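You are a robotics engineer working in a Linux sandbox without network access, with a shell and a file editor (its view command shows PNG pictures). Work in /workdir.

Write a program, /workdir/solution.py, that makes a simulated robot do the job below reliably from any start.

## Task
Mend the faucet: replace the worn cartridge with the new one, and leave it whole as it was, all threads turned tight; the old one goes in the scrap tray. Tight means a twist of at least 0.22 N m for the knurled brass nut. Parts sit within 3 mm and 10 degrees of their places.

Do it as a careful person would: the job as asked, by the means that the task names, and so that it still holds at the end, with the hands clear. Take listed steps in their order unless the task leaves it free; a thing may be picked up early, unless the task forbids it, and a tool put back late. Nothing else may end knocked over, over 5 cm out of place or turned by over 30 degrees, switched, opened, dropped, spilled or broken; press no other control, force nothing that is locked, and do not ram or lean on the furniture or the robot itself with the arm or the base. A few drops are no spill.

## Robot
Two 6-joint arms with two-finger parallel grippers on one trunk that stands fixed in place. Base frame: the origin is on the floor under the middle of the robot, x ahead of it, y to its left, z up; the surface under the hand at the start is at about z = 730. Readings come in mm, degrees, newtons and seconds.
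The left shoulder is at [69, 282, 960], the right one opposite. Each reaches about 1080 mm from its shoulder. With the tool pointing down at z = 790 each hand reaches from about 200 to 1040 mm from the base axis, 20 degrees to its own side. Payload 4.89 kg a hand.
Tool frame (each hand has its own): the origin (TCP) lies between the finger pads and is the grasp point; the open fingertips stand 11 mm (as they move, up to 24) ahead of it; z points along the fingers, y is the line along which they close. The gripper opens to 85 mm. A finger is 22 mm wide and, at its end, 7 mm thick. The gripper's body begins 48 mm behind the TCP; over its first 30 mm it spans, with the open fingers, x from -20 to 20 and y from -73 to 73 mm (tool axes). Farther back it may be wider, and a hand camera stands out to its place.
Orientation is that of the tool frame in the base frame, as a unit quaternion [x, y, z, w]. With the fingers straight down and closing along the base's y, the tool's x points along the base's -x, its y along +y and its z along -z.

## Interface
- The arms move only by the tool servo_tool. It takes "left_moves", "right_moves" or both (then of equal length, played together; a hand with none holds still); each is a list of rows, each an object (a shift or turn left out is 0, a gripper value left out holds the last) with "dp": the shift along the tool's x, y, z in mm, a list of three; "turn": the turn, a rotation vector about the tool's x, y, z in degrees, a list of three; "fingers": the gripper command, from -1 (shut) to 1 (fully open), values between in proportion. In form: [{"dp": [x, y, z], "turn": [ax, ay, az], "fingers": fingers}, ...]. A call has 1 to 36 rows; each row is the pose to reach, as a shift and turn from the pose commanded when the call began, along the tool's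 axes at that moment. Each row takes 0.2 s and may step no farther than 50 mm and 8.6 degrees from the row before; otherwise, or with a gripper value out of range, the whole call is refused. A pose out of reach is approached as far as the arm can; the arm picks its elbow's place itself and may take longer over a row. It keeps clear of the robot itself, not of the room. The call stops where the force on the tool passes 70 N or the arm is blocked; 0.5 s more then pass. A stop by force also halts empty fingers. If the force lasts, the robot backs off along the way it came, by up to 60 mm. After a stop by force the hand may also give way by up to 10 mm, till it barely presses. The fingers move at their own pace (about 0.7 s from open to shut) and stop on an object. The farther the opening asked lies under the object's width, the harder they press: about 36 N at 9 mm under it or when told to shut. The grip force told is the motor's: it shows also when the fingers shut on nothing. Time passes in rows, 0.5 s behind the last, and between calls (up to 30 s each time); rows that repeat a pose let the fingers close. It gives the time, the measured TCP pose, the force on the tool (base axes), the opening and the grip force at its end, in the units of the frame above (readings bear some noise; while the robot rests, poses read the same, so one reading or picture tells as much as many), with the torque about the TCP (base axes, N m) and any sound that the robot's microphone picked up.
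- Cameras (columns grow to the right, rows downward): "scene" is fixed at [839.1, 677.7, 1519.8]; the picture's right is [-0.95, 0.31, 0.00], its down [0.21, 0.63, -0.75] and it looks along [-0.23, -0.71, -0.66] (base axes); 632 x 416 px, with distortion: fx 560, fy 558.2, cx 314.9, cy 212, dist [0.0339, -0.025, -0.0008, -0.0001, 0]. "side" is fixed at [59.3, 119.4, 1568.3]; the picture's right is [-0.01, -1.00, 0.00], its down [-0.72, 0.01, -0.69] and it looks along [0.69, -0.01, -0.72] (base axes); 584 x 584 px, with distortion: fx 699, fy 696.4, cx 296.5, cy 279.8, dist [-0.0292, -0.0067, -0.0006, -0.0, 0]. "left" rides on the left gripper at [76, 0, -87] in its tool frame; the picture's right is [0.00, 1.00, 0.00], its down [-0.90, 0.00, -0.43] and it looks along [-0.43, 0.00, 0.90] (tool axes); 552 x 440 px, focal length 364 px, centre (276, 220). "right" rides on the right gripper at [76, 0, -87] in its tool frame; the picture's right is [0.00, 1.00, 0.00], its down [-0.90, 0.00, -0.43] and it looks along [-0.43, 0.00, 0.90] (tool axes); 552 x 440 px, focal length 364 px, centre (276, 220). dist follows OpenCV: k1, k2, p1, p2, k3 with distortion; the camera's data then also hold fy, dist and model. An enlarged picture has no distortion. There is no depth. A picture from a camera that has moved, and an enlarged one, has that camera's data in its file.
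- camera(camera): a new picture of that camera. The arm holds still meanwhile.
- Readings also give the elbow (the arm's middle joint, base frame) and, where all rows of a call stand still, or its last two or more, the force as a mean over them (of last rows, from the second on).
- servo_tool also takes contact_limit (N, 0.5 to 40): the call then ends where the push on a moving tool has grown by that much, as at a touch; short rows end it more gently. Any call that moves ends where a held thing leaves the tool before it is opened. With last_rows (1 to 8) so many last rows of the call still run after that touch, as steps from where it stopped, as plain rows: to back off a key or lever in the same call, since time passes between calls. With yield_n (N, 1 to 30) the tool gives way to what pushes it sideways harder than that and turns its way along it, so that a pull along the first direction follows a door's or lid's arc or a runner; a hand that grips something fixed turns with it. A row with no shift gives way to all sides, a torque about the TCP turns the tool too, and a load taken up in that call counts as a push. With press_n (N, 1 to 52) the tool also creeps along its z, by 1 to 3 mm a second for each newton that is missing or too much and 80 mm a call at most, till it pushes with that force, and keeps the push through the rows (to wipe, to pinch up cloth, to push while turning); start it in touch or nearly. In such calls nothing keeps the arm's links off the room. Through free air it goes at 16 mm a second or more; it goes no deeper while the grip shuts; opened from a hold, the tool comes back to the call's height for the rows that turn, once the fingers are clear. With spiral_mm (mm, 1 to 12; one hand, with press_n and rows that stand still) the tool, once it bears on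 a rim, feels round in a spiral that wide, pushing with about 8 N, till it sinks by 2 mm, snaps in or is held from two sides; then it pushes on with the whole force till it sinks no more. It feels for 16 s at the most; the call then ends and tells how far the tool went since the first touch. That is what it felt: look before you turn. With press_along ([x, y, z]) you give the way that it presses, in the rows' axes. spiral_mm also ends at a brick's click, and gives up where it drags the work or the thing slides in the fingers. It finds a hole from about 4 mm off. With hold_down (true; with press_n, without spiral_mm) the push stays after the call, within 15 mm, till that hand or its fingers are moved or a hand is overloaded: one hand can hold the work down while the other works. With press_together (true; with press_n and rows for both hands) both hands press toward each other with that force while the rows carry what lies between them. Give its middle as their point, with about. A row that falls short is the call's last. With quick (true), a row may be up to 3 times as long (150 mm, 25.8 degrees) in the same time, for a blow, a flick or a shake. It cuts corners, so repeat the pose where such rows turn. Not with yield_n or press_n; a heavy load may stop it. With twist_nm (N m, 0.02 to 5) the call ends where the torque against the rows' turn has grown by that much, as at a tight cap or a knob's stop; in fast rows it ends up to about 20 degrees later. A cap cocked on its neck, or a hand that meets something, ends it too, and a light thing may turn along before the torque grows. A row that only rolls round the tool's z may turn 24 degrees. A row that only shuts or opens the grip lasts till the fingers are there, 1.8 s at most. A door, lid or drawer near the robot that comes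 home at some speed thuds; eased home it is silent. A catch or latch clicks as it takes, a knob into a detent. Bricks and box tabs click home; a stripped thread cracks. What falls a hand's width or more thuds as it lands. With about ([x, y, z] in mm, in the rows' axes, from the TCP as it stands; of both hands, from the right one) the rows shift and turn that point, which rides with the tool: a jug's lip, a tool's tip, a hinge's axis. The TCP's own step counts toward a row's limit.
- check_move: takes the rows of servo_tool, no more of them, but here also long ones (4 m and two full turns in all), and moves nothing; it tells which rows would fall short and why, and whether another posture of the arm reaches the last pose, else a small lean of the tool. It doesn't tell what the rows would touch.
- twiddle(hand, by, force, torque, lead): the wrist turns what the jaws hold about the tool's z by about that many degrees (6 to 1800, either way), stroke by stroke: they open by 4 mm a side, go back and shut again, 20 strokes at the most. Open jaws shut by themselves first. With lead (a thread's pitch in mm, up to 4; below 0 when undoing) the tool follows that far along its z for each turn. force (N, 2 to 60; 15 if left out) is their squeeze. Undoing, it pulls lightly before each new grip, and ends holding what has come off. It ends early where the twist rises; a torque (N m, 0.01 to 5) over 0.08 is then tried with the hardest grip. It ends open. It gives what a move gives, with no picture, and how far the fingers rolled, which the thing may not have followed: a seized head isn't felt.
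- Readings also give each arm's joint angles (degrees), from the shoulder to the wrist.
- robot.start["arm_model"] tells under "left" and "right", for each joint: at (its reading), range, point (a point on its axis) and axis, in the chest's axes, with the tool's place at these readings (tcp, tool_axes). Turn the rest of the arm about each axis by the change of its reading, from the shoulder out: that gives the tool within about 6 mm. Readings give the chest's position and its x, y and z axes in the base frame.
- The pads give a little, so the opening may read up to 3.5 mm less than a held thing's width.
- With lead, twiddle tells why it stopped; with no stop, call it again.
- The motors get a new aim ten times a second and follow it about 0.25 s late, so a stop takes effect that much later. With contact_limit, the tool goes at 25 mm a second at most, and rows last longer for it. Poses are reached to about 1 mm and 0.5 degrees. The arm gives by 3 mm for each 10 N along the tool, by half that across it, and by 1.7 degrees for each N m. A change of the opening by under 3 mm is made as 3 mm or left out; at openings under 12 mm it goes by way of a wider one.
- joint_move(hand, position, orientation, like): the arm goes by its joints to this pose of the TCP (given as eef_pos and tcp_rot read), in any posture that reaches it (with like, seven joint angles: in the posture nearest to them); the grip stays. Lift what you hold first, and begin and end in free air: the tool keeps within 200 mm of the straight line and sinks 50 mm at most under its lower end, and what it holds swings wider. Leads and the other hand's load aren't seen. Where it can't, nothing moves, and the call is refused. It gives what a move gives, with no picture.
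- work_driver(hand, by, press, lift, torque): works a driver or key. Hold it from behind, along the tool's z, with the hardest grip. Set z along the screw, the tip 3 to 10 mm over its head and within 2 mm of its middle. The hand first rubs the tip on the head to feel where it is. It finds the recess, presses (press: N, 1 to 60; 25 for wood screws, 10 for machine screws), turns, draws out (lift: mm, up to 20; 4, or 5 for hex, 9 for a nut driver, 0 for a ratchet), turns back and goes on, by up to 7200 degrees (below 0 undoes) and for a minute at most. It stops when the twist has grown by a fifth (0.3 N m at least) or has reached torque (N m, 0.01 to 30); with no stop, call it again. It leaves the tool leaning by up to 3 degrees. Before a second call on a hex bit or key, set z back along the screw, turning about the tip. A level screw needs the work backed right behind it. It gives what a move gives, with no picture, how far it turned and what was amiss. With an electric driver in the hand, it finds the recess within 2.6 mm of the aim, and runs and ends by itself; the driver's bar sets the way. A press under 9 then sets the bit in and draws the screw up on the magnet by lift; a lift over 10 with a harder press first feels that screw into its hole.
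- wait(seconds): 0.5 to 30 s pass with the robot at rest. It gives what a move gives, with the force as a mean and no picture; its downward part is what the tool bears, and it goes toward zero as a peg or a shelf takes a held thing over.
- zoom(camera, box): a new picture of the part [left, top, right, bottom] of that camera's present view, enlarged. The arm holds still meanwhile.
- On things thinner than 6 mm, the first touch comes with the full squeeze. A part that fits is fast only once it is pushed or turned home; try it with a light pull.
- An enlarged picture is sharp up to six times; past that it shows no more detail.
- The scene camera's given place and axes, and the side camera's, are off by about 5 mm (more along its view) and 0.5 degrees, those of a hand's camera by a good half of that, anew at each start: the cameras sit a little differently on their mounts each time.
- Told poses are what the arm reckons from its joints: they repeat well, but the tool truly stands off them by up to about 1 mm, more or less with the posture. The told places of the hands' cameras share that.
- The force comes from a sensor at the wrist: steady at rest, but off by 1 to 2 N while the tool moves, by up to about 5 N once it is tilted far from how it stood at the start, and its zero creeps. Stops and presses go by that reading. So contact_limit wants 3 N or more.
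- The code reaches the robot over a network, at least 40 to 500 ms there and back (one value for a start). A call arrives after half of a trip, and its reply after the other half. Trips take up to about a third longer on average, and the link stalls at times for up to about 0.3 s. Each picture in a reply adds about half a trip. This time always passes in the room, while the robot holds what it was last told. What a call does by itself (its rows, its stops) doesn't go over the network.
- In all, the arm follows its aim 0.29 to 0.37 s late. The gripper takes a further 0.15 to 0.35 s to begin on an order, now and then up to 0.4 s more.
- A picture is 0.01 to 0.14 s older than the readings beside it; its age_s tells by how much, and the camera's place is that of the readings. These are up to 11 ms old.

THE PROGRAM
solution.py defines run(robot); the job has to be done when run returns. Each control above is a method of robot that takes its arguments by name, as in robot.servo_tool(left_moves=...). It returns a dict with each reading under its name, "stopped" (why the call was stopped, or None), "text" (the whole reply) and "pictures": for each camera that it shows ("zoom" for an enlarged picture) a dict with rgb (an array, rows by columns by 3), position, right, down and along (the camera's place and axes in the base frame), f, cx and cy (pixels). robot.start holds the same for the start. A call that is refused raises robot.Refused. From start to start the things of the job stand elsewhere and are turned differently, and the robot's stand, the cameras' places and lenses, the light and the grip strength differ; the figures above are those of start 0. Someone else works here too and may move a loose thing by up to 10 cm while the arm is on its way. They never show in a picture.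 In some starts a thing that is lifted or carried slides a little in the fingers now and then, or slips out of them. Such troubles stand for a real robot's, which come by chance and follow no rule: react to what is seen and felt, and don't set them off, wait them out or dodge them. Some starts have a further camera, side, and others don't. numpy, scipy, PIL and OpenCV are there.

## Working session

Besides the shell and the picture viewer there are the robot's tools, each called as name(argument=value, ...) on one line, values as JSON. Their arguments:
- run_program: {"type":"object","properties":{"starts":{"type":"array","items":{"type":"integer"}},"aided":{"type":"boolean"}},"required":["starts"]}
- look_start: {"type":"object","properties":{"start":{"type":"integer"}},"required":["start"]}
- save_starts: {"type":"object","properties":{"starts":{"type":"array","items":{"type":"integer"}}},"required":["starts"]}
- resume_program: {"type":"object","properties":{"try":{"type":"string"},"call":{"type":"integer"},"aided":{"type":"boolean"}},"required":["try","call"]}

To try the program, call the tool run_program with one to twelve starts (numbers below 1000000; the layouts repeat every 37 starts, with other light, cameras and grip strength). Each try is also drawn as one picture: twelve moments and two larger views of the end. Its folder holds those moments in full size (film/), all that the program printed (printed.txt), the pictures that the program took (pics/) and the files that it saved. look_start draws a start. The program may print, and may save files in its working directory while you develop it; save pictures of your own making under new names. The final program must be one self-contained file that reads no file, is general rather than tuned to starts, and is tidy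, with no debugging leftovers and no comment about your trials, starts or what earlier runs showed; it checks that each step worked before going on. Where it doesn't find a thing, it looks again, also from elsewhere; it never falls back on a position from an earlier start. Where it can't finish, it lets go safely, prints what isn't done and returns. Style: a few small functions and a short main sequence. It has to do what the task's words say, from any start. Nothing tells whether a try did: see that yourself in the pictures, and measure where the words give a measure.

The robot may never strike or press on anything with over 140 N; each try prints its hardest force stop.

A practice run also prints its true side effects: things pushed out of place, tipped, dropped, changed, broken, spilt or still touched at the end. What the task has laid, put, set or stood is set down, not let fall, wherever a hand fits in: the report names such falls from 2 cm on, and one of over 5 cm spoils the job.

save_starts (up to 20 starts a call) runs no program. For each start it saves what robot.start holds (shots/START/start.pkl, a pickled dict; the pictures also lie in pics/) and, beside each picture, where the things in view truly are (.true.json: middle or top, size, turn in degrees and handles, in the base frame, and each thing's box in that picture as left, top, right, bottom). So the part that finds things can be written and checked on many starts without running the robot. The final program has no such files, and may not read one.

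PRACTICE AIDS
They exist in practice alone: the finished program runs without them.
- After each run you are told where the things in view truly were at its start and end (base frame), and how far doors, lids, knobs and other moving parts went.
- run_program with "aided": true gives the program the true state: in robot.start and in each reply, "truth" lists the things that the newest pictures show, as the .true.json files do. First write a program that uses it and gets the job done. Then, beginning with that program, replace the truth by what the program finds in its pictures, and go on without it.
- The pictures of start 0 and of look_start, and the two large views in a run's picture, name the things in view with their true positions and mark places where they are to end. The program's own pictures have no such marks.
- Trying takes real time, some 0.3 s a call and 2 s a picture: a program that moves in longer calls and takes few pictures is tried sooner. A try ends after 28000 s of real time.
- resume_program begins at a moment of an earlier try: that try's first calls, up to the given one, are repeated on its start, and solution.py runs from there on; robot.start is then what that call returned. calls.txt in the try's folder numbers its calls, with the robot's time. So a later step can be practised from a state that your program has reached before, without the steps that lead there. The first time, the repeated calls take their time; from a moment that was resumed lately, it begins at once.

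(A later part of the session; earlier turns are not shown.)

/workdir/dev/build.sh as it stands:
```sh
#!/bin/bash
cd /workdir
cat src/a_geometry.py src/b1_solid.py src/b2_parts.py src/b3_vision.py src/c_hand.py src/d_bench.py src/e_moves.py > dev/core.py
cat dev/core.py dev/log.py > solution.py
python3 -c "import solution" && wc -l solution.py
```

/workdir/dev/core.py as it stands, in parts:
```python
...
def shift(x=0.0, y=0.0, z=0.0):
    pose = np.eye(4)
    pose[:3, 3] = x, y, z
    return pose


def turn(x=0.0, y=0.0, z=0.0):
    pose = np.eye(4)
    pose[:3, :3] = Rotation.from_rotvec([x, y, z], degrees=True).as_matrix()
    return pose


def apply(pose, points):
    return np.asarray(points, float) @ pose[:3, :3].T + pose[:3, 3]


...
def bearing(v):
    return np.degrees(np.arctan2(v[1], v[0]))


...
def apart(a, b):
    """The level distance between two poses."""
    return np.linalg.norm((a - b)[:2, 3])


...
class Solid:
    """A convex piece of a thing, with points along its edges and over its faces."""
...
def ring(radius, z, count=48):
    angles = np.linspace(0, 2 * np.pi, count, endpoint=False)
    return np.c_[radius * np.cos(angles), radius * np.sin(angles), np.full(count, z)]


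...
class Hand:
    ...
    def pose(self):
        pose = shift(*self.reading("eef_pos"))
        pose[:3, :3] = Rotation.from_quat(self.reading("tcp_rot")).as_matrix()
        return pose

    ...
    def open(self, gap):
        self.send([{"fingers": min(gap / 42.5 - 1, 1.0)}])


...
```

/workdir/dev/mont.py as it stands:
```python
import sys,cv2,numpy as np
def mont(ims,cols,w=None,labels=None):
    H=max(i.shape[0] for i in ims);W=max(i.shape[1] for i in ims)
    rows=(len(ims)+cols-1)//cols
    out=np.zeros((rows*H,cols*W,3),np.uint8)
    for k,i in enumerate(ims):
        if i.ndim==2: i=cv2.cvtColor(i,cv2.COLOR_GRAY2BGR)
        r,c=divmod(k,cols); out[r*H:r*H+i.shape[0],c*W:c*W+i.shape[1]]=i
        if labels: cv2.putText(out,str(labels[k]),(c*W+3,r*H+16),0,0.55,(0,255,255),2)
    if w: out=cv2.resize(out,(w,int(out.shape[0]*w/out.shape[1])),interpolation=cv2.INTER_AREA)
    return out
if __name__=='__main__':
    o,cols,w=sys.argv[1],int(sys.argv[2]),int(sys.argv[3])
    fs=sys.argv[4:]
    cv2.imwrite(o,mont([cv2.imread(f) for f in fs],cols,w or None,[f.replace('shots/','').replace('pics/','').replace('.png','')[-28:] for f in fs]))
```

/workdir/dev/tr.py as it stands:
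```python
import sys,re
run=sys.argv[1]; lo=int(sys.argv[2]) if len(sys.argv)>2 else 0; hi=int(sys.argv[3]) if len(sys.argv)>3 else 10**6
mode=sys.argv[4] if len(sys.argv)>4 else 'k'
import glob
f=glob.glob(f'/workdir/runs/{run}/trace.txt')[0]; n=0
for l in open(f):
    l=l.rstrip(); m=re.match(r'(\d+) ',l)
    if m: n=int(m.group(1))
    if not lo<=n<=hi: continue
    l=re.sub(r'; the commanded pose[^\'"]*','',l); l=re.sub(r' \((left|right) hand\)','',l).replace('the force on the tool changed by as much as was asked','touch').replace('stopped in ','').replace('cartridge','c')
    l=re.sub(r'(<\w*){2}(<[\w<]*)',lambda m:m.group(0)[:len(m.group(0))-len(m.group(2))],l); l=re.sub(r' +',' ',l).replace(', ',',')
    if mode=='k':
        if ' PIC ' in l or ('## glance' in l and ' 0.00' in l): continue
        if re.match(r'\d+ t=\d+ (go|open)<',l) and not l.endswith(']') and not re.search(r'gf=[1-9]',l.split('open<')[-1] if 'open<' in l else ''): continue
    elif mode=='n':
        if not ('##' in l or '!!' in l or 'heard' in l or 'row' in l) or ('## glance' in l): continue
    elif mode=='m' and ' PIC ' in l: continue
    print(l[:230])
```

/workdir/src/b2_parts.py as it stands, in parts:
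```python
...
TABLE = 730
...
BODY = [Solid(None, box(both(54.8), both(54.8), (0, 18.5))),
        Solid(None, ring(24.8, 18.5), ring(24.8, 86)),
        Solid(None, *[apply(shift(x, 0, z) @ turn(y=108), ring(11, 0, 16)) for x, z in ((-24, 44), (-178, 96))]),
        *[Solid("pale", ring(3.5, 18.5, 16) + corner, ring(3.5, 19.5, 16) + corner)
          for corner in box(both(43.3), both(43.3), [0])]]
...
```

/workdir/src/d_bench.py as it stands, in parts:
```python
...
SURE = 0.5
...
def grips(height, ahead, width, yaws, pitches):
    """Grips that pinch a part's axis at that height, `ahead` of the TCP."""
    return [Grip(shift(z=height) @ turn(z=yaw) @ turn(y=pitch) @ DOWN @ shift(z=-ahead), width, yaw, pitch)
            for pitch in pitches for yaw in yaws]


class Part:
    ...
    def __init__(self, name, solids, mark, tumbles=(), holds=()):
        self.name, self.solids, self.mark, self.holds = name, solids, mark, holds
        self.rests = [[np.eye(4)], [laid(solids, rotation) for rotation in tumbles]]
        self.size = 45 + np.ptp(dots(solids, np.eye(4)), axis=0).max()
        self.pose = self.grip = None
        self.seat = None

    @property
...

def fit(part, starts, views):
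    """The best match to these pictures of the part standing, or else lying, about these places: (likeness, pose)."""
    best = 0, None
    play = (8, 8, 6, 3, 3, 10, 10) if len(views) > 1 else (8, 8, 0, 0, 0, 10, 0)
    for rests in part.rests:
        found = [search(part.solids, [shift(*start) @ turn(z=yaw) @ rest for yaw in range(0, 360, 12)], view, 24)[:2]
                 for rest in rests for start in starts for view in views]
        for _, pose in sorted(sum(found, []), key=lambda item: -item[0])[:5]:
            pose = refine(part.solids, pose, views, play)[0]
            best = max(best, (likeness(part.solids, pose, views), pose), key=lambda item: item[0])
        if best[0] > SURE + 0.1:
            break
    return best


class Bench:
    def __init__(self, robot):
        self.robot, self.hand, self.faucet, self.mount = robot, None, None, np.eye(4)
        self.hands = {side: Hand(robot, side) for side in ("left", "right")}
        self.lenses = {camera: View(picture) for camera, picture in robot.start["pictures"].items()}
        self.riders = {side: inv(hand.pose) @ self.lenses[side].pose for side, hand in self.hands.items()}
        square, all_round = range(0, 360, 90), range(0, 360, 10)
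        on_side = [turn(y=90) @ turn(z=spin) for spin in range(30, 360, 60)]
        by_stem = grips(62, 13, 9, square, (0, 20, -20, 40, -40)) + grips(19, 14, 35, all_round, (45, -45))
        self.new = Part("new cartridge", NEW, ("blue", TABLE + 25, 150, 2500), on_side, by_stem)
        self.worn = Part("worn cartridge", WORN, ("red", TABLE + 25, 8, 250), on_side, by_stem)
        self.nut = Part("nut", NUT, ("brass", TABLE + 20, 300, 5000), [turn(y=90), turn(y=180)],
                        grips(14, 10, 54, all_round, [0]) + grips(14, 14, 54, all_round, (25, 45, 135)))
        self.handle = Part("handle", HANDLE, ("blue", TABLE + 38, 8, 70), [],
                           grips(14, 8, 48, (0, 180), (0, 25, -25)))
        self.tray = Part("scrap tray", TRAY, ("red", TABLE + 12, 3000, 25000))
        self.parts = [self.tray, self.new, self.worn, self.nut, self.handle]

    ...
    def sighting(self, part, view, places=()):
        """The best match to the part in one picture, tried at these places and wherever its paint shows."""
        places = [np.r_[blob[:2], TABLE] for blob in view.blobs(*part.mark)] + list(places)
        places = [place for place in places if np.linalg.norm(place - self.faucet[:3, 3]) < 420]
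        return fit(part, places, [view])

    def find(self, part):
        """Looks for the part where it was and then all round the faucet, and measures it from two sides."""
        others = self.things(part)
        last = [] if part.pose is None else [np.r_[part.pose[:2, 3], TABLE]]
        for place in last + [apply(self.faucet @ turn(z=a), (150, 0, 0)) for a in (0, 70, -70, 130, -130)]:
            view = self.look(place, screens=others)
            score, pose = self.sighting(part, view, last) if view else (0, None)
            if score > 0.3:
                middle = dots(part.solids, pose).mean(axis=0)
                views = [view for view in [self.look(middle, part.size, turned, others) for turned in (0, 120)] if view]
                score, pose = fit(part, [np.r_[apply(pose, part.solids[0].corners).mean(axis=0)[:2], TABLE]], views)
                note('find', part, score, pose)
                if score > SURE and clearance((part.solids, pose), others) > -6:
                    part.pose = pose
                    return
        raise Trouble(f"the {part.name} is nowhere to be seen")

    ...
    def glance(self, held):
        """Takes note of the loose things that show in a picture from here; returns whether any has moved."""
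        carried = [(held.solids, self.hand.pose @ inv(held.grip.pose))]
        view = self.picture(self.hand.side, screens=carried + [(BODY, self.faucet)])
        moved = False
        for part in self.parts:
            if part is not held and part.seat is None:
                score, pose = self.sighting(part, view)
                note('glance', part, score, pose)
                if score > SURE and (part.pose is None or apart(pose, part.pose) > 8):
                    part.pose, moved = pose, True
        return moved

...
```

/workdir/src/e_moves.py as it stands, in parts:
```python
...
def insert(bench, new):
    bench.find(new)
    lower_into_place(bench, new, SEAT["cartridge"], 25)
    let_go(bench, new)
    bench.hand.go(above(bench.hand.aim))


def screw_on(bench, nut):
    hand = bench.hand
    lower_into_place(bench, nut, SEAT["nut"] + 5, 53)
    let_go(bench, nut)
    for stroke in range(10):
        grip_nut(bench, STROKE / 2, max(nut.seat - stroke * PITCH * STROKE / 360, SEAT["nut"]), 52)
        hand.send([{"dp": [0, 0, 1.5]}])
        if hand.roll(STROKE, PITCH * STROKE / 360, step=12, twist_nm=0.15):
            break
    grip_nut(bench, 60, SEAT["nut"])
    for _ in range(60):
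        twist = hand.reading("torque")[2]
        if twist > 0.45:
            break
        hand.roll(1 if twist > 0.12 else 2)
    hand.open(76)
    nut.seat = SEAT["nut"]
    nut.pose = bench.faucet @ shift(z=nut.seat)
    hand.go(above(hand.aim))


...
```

```bash
cd /workdir; python3 dev/tr.py 012_start4 100 150 m | head -60; echo; python3 dev/tr.py 012_start12 0 400 n
```

```text
100 t=208 go<lift<fetch l p=[809.4,38.0,911.0] F=[-0.3,-0.3,-1.3] Tz=0.0 gap=8.8 gf=35.8 q7=20.2
101 t=210 go<lift<fetch l p=[809.5,38.1,968.6] F=[0.0,-0.5,-1.1] Tz=0.03 gap=8.8 gf=35.5 q7=20.2
102 t=212 go<set_down<scrap l p=[650.5,40.2,967.2] F=[-0.3,-0.7,-0.8] Tz=0.01 gap=8.8 gf=36.0 q7=24.1
 ## glance scrap tray 0.78 p=[647.2 39.8 730. ] yaw=-158.5 tilt=0.0 TRUE [651.0,43.0,745.0] 109 t0
 ## glance new c 0.47 p=[976.5 38.6 747.5] yaw=-177.8 tilt=90.0 TRUE [973.0,12.0,765.0] -175 t0
 ## glance nut 0.62 p=[864. 70.2 757. ] yaw=-81.6 tilt=90.0 TRUE [880.0,172.0,744.0] -164 t0
 ## glance handle 0.47 p=[679.8 200.4 730. ] yaw=51.3 tilt=0.0 TRUE [661.0,173.0,758.0] 49 t0
104 t=216 go<set_down<scrap l p=[651.8,40.5,967.1] F=[-0.2,-0.5,-0.5] Tz=0.02 gap=8.8 gf=36.1 q7=24.1
 ## glance scrap tray 0.75 p=[646.9 39.8 730. ] yaw=21.5 tilt=0.0 TRUE [651.0,43.0,745.0] 109 t0
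 ## glance new c 0.16 p=[1038.3 -239.4 747.5] yaw=-77.0 tilt=90.0 TRUE [973.0,12.0,765.0] -175 t0
 ## glance nut 0.65 p=[863.8 70.8 757. ] yaw=-81.8 tilt=90.0 TRUE [880.0,172.0,744.0] -164 t0
 ## glance handle 0.46 p=[679.6 200.5 730. ] yaw=51.3 tilt=0.0 TRUE [661.0,173.0,758.0] 49 t0
 ## measure worn c 0.84 p=[652. 39.4 888.8] yaw=95.9 tilt=0.5 d=[ 0.07 -0.56 3.74] r=[-0.23 -0.43 -3.45] TRUE [652.0,43.0,923.0] 92 t0
107 t=220 go<set_down<scrap l p=[651.8,42.1,827.3] F=[0.4,-0.4,-0.4] Tz=0.03 gap=8.8 gf=35.1 q7=20.6
108 t=222 feel<set_down<scrap l p=[651.9,41.6,813.3] F=[0.4,-0.6,0.6] Tz=0.02 gap=8.8 gf=35.9 q7=20.6 ["row 8: touch's line,as far along as th"]
109 t=224 open<let_go<set_down l p=[651.8,41.6,813.3] F=[0.0,-0.5,0.3] Tz=0.01 gap=30.7 gf=0.0 q7=20.6
110 t=225 go<set_down<scrap l p=[652.4,41.3,968.0] F=[-0.1,-0.5,-1.0] Tz=0.0 gap=30.7 gf=0.0 q7=20.6
111 t=228 go<look<find l p=[902.4,50.8,966.9] F=[-0.7,0.3,0.4] Tz=0.02 gap=30.7 gf=0.2 q7=13.9
113 t=231 go<look<find l p=[903.8,40.6,968.3] F=[-0.8,0.8,-0.4] Tz=0.0 gap=30.7 gf=0.0 q7=15.6
115 t=236 go<look<find l p=[904.1,40.7,967.9] F=[-0.8,-0.6,0.1] Tz=0.07 gap=30.7 gf=0.1 q7=132.1
116 t=237 go<look<find l p=[904.1,40.6,968.0] F=[-0.7,0.5,-0.1] Tz=0.01 gap=30.7 gf=0.0 q7=136.8
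 ## find new c 0.89 p=[975.5 9.6 729. ] yaw=-173.0 tilt=0.7 TRUE [973.0,12.0,765.0] -175 t0
118 t=240 open<take<fetch l p=[904.1,40.6,967.9] F=[-0.5,0.5,0.0] Tz=0.01 gap=30.7 gf=0.0 q7=136.8
119 t=245 go<take<fetch l p=[830.5,-4.4,967.8] F=[-0.6,-0.2,0.2] Tz=-0.01 gap=30.7 gf=0.1 q7=28.9
120 t=246 go<take<fetch l p=[829.4,-5.0,967.7] F=[-0.8,-0.5,0.1] Tz=0.01 gap=30.7 gf=0.0 q7=26.3
121 t=248 go<take<fetch l p=[923.2,4.5,855.4] F=[-1.2,0.1,0.5] Tz=-0.04 gap=30.7 gf=0.0 q7=23.4
 ## confirm new c 0.87 p=[976.7 9.7 729. ] yaw=-172.6 tilt=0.7 TRUE [973.0,12.0,765.0] -175 t0
123 t=252 take<fetch<lower_into_place l p=[966.6,9.3,803.5] F=[-0.8,-0.4,0.3] Tz=-0.02 gap=30.7 gf=0.1 q7=22.8
124 t=253 go<settle<take l p=[968.6,9.3,800.2] F=[-1.2,-0.7,0.1] Tz=0.02 gap=30.7 gf=0.0 q7=22.8
125 t=254 go<settle<take l p=[968.5,9.6,801.5] F=[-1.1,-1.1,0.0] Tz=0.07 gap=30.7 gf=0.0 q7=22.7
126 t=255 open<take<fetch l p=[968.5,9.5,801.5] F=[-0.9,-1.0,0.1] Tz=0.04 gap=23.7 gf=35.9 q7=22.8
 !! Trying again: the fingers missed the new c.
127 t=257 open<recover l p=[968.5,9.5,801.5] F=[-0.7,-1.0,0.3] Tz=0.05 gap=50.4 gf=0.0 q7=22.8
128 t=260 go<recover l p=[831.1,-5.7,967.7] F=[-0.5,-0.3,0.2] Tz=0.0 gap=50.4 gf=0.1 q7=26.9
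129 t=261 go<look<find l p=[896.9,45.1,968.0] F=[-1.0,0.3,-0.6] Tz=0.02 gap=50.4 gf=0.0 q7=23.7
131 t=264 go<look<find l p=[903.0,39.0,967.6] F=[-0.8,0.4,0.6] Tz=0.02 gap=50.4 gf=0.1 q7=25.6
133 t=269 go<look<find l p=[903.9,39.5,967.9] F=[-1.0,0.4,0.0] Tz=0.04 gap=50.4 gf=0.1 q7=142.3
134 t=270 go<look<find l p=[903.7,39.5,968.2] F=[-0.7,0.6,-0.2] Tz=0.01 gap=50.4 gf=0.0 q7=147.0
 ## find new c 0.88 p=[975.3 7.9 729.2] yaw=-173.1 tilt=0.8 TRUE [974.0,10.0,765.0] -175 t0
136 t=272 go<look<find l p=[896.1,43.7,967.9] F=[-0.1,0.3,0.5] Tz=0.0 gap=50.4 gf=0.1 q7=145.7
138 t=275 go<look<find l p=[903.9,38.4,968.1] F=[-0.4,0.3,-0.6] Tz=0.02 gap=50.4 gf=0.1 q7=144.4
140 t=280 go<look<find l p=[903.6,38.7,968.0] F=[-0.6,0.1,0.2] Tz=0.01 gap=50.4 gf=0.0 q7=42.2
141 t=285 go<look<find l p=[903.5,38.9,968.0] F=[-0.6,-0.2,0.0] Tz=0.04 gap=50.4 gf=0.2 q7=-90.0
142 t=287 go<look<find l p=[903.5,38.7,968.3] F=[-0.6,0.0,0.1] Tz=0.03 gap=50.4 gf=0.0 q7=-96.7
 ## find new c 0.88 p=[975.4 7.5 728.1] yaw=-173.2 tilt=1.1 TRUE [974.0,10.0,765.0] -175 t0
144 t=289 open<take<fetch l p=[903.5,38.7,968.3] F=[-0.3,0.4,0.2] Tz=0.01 gap=31.2 gf=0.1 q7=-97.2
145 t=294 go<take<fetch l p=[834.3,-4.1,968.3] F=[-0.9,-0.4,0.2] Tz=0.02 gap=31.2 gf=0.0 q7=21.3
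146 t=296 go<take<fetch l p=[831.2,-5.6,968.2] F=[-0.4,-0.1,-0.3] Tz=-0.01 gap=31.2 gf=0.1 q7=26.2
147 t=298 go<take<fetch l p=[923.9,3.4,854.3] F=[-0.8,-0.4,-0.3] Tz=0.0 gap=31.2 gf=0.0 q7=23.4
 ## confirm new c 0.87 p=[978.3 8.2 728.1] yaw=-173.2 tilt=1.1 TRUE [974.0,10.0,765.0] -175 t0
149 t=302 take<fetch<lower_into_place l p=[968.8,8.4,802.2] F=[-0.7,-0.3,0.4] Tz=0.01 gap=31.2 gf=0.0 q7=22.2
150 t=303 go<settle<take l p=[970.8,8.3,799.3] F=[-0.7,-0.4,0.2] Tz=0.01 gap=31.2 gf=0.1 q7=22.2

 ## spot faucet 0.57 p=[ 609.5 -517.9 730. ] yaw=94.3 tilt=0.0 TRUE [610.0,-510.0,831.0] 90 t0
 ## choose new c 0.75 p=[ 722.8 -390.3 730. ] yaw=151.3 tilt=0.0 TRUE [712.0,-398.0,765.0] 154 t0
 ## choose scrap tray 0.58 p=[ 475.3 -450.9 730. ] yaw=-33.8 tilt=0.0 TRUE [464.0,-461.0,745.0] 57 t0
 ## faucet faucet 0.80 p=[ 609.5 -511.5 730. ] yaw=89.7 tilt=0.0 d=[-1.59 1.16 -3.43] r=[ 0.3 -0.39 0.08] TRUE [610.0,-510.0,831.0] 90 t0
 ## confirm handle 0.82 p=[ 609.3 -511.5 846.4] yaw=89.6 tilt=0.0 TRUE [610.0,-548.0,874.0] 90 t0
28 t=72 go<lift<fetch r p=[608.9,-510.9,898.7] F=[0.4,-0.9,-2.1] Tz=0.0 gap=48.1 gf=42.9 q7=66.9 ['heard: pop']
 ## measure handle 0.93 p=[ 739.7 -512.3 945.2] yaw=89.5 tilt=0.4 d=[0.05 0.47 0.76] r=[0.18 0. 0.09] TRUE [740.0,-549.0,973.0] 90 t0
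34 t=85 feel<set_down<park r p=[740.8,-512.0,752.5] F=[1.0,-0.1,1.1] Tz=0.02 gap=48.1 gf=42.4 q7=71.3 ["row 8: touch's line,as far along as t"]
 ## confirm nut 0.81 p=[ 609.8 -511.1 817. ] yaw=-0.5 tilt=0.0 TRUE [610.0,-510.0,831.0] 90 t0
 ## pull nut 0.00 TRUE [610.0,-510.0,833.0] 39 t0
 ## pull nut 0.10 TRUE [610.0,-510.0,834.0] -10 t0
 ## pull nut 0.00 TRUE [610.0,-510.0,835.0] -62 t0
 ## pull nut 2.80 TRUE [610.0,-511.0,839.0] -113 t0
 ## measure nut 0.81 p=[ 609.6 -383.2 942. ] yaw=-47.3 tilt=0.8 d=[0.57 1.01 1.53] r=[-0.13 -0.79 -0.76] TRUE [611.0,-382.0,958.0] -113 t0
78 t=182 feel<set_down<park r p=[611.1,-380.3,754.1] F=[0.2,-0.4,-1.1] Tz=0.01 gap=53.6 gf=42.3 q7=-140.7 ["row 8: touch's line,as far along as t"]
 ## find scrap tray 0.73 p=[ 463.6 -462.7 730.9] yaw=-33.7 tilt=1.2 TRUE [464.0,-461.0,745.0] 57 t0
 ## confirm worn c 0.86 p=[ 609.1 -512.2 806. ] yaw=89.2 tilt=0.0 TRUE [610.0,-509.0,841.0] 90 t0
 ## measure worn c 0.88 p=[ 462.7 -463.4 894.1] yaw=88.8 tilt=0.5 d=[-0.1 -0.93 -0.29] r=[-0.26 -0.35 0.45] TRUE [464.0,-460.0,929.0] 89 t1
105 t=239 feel<set_down<scrap r p=[463.6,-461.3,808.4] F=[0.4,-0.3,1.6] Tz=0.01 gap=8.8 gf=42.6 q7=-24.9 ["row 8: touch's line,as far along as t"]
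 ## find new c 0.85 p=[ 711.9 -400.7 728.8] yaw=153.6 tilt=0.3 TRUE [712.0,-398.0,765.0] 154 t0
 ## confirm new c 0.84 p=[ 712.3 -400.8 728.8] yaw=153.8 tilt=0.3 TRUE [712.0,-398.0,765.0] 154 t0
 ## measure new c 0.83 p=[ 608.1 -512.3 845.5] yaw=89.5 tilt=0.7 d=[-0.6 -0.78 -0.49] r=[ 0.07 -0.76 0.14] TRUE [609.0,-509.0,881.0] 90 t0
 ## lowered new c -0.28 p=[ 609.7 -511.6 805.7] yaw=89.4 tilt=0.2 TRUE [611.0,-508.0,841.0] 90 t0
 ## confirm nut 0.82 p=[ 611.3 -382.4 728.6] yaw=-49.1 tilt=0.0 TRUE [612.0,-381.0,744.0] -114 t0
 ## measure nut 0.84 p=[ 610.3 -512.9 887.9] yaw=-46.8 tilt=0.3 d=[-0.87 -1.37 1.24] r=[-0.2 -0.1 -1.28] TRUE [610.0,-511.0,904.0] -113 t0
150 t=335 feel<lower_into_place<screw_on r p=[609.7,-510.0,844.7] F=[3.8,1.6,-2.4] Tz=0.01 gap=52.0 gf=42.5 q7=-14.1 ["row 21: touch's line,as far along as "]
 ## lowered nut -2.56 p=[ 610.4 -511.3 819.4] yaw=-48.1 tilt=0.4 TRUE [610.0,-510.0,836.0] -114 t0
176 t=400 roll<screw_on r p=[610.3,-510.3,841.2] F=[2.5,1.5,0.2] Tz=0.01 gap=53.3 gf=14.1 q7=-1.4 ['row 15: the torque grew by the amount asked']
 ## confirm handle 0.80 p=[ 740.4 -512.3 729.2] yaw=89.7 tilt=0.1 TRUE [741.0,-548.0,758.0] 90 t0
 ## measure handle 0.92 p=[ 609.2 -511.2 889.4] yaw=92.3 tilt=3.0 d=[-0.81 -0.63 0.01] r=[ 0.27 3.01 -2.59] TRUE [612.0,-549.0,915.0] 93 t3
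 ## lowered handle 0.77 p=[ 609.9 -512. 847.2] yaw=89.6 tilt=0.0 TRUE [611.0,-548.0,875.0] 90 t0
218 t=474 feel<push_on r p=[610.8,-511.0,909.6] F=[0.4,-0.4,0.5] Tz=-0.01 gap=0.0 gf=34.7 q7=71.0 ["row 3: touch's line,as far along as t"]
219 t=478 push_on r p=[610.8,-510.5,907.6] F=[-9.1,5.8,44.3] Tz=0.0 gap=0.0 gf=32.9 q7=70.7 ['heard: snap']
 !! done
```

```bash
cd /workdir; grep -A22 '^145 ' runs/012_start0/trace.txt | grep PIC | cut -c1-130; ls runs/012_start0/pics | grep png | sed -n 34,44p | tr '\n' ' '; P=runs/012_start0/pics; python3 dev/mont.py dev/m1.png 3 1500 $(ls $P/*.png | sed -n 36,41p); head -5 runs/012_start0/calls.txt
```

```text
149 PIC 32 picture<look<find<recover  left new  [551, 255, 765] -88 t0 | knur [726, -40, 744] -36 t0 | fauc [804, 172, 758] -135 t
151 PIC 33 picture<look<find<recover  left new  [551, 255, 765] -88 t0 | knur [726, -40, 744] -36 t0 | fauc [804, 172, 758] -135 t
154 PIC 34 picture<look<find<recover  left new  [551, 255, 765] -88 t0 | knur [726, -40, 744] -36 t0 | fauc [804, 172, 758] -135 t
156 PIC 35 picture<look<find<recover  left new  [551, 255, 765] -88 t0 | knur [726, -40, 744] -36 t0 | fauc [804, 172, 758] -135 t
158 PIC 36 picture<look<find<recover  left new  [551, 255, 765] -88 t0 | knur [726, -40, 744] -36 t0 | fauc [804, 172, 758] -135 t
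162 PIC 37 picture<look<find<recover  left new  [551, 255, 765] -88 t0 | knur [726, -40, 744] -36 t0 | fauc [804, 172, 758] -135 t
164 PIC 38 picture<look<find<insert  left new  [551, 255, 765] -88 t0 | knur [726, -40, 744] -36 t0 | fauc [804, 172, 758] -135 t0
164_zoom.png 169_zoom.png 180_left.png 183_zoom.png 186_zoom.png 188_left.png 190_zoom.png 195_zoom.png 197_left.png 199_zoom.png 203_zoom.png 1 5.8 s zoom
2 6.0 s zoom
3 6.8 s zoom
4 9.0 s servo_tool
5 12.5 s servo_tool
```

View /workdir/dev/m1.png

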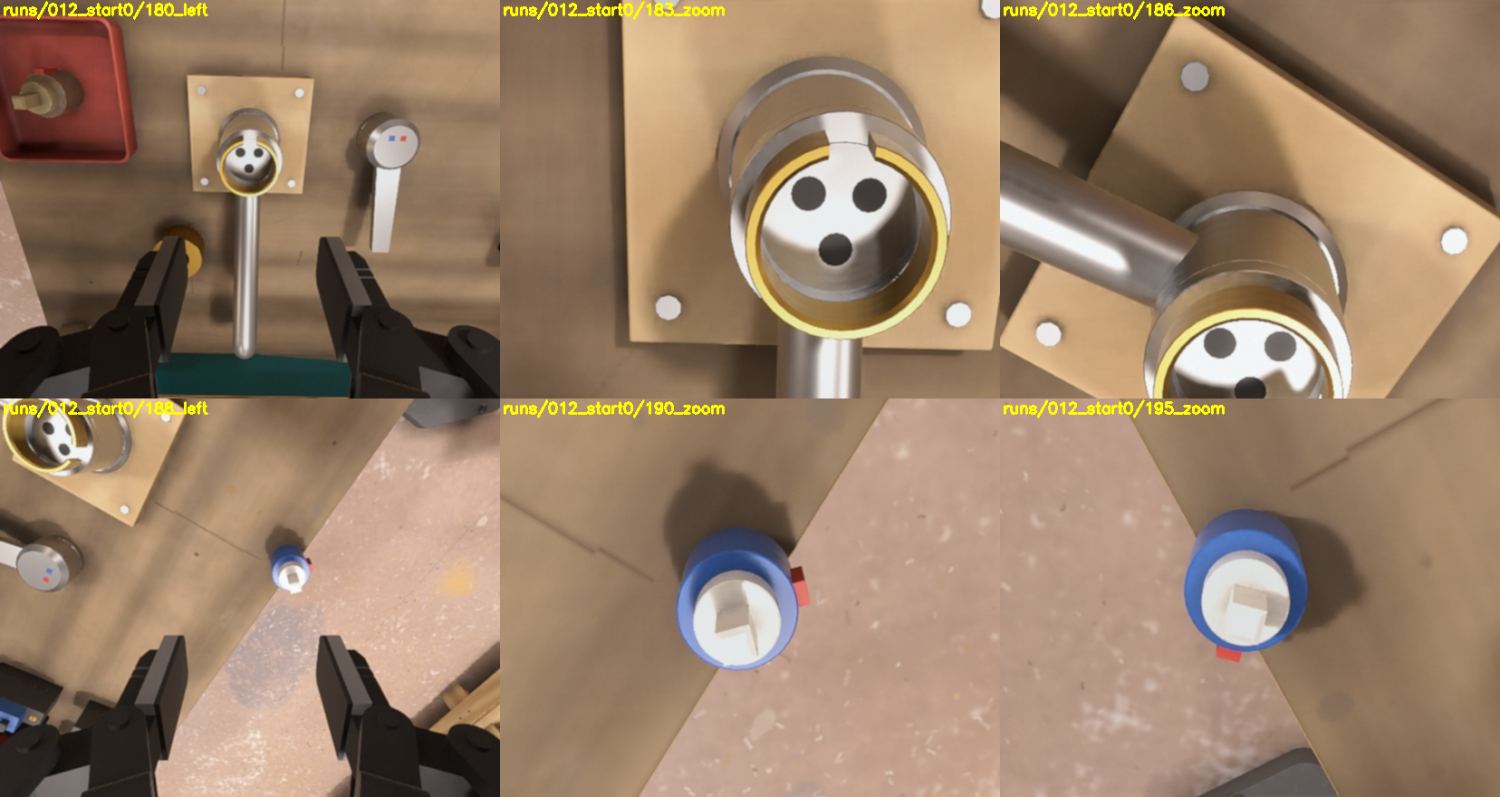

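```bash
cd /workdir; python3 - <<'E'
s=open('src/b2_parts.py').read()
s=s.replace("""        Solid(None, ring(24.8, 18.5), ring(24.8, 86)),
""","""        Solid(None, ring(24.8, 18.5), ring(24.8, 86)),
        Solid(None, ring(21.5, 86), ring(21.5, 101)),
""")
open('src/b2_parts.py','w').write(s)

s=open('src/d_bench.py').read()
s=s.replace("by_stem = grips(62, 13, 9, square, (0, 20, -20, 40, -40)) + grips(19, 14, 35, all_round, (45, -45))",
"by_stem = (grips(62, 13, 9, square, [0]) + grips(64, 16, 9, square, (20, -20))\n                   + grips(19, 14, 35, all_round, (25, 45)))")
s=s.replace("self.seat = None\n","self.seat, self.seen = None, False\n",1)
s=s.replace("""def fit(part, starts, views):""","""def settled(pose):
    \"\"\"The pose with the small errors taken out that a thing standing on the table cannot have.\"\"\"
    if pose[2, 2] > 0.995 and abs(pose[2, 3] - TABLE) < 3:
        return shift(*apply(pose, (0, 0, 25))[:2], TABLE) @ turn(z=bearing(pose[:, 0]))
    return pose


def fit(part, starts, views):""")
s=s.replace("""        return fit(part, places, [view])
""","""        places = [place for place in places if apart(shift(*place), self.faucet) > 35]
        seat = [] if part.rest is None else [apply(self.faucet, (0, 0, part.rest))]
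        return fit(part, places + seat, [view])
""").replace("""        places = [place for place in places if np.linalg.norm(place - self.faucet[:3, 3]) < 420]
        places = [place for place in places if apart(shift(*place), self.faucet) > 35]
        seat = [] if part.rest is None else [apply(self.faucet, (0, 0, part.rest))]
        return fit(part, places + seat, [view])
""","""        return fit(part, [place for place in places if 40 < apart(shift(*place), self.faucet) < 420], [view])
""")
s=s.replace("""                    part.pose = pose
                    return
""","""                    part.pose, part.seen = settled(pose), True
                    return
""")
s=s.replace("""                if score > SURE and (part.pose is None or apart(pose, part.pose) > 8):
                    part.pose, moved = pose, True""","""                if score > SURE + 0.1 and (part.pose is None or apart(pose, part.pose) > 12):
                    part.pose, moved = pose, True""")
open('src/d_bench.py','w').write(s)

s=open('src/e_moves.py').read()
s=s.replace("""    bench.find(new)
    lower""","""    if not new.seen:
        bench.find(new)
    lower""")
s=s.replace('SEAT["nut"]), 52)','SEAT["nut"]), 50)')
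open('src/e_moves.py','w').write(s)
E
dev/build.sh
```

```text
1035 solution.py
```

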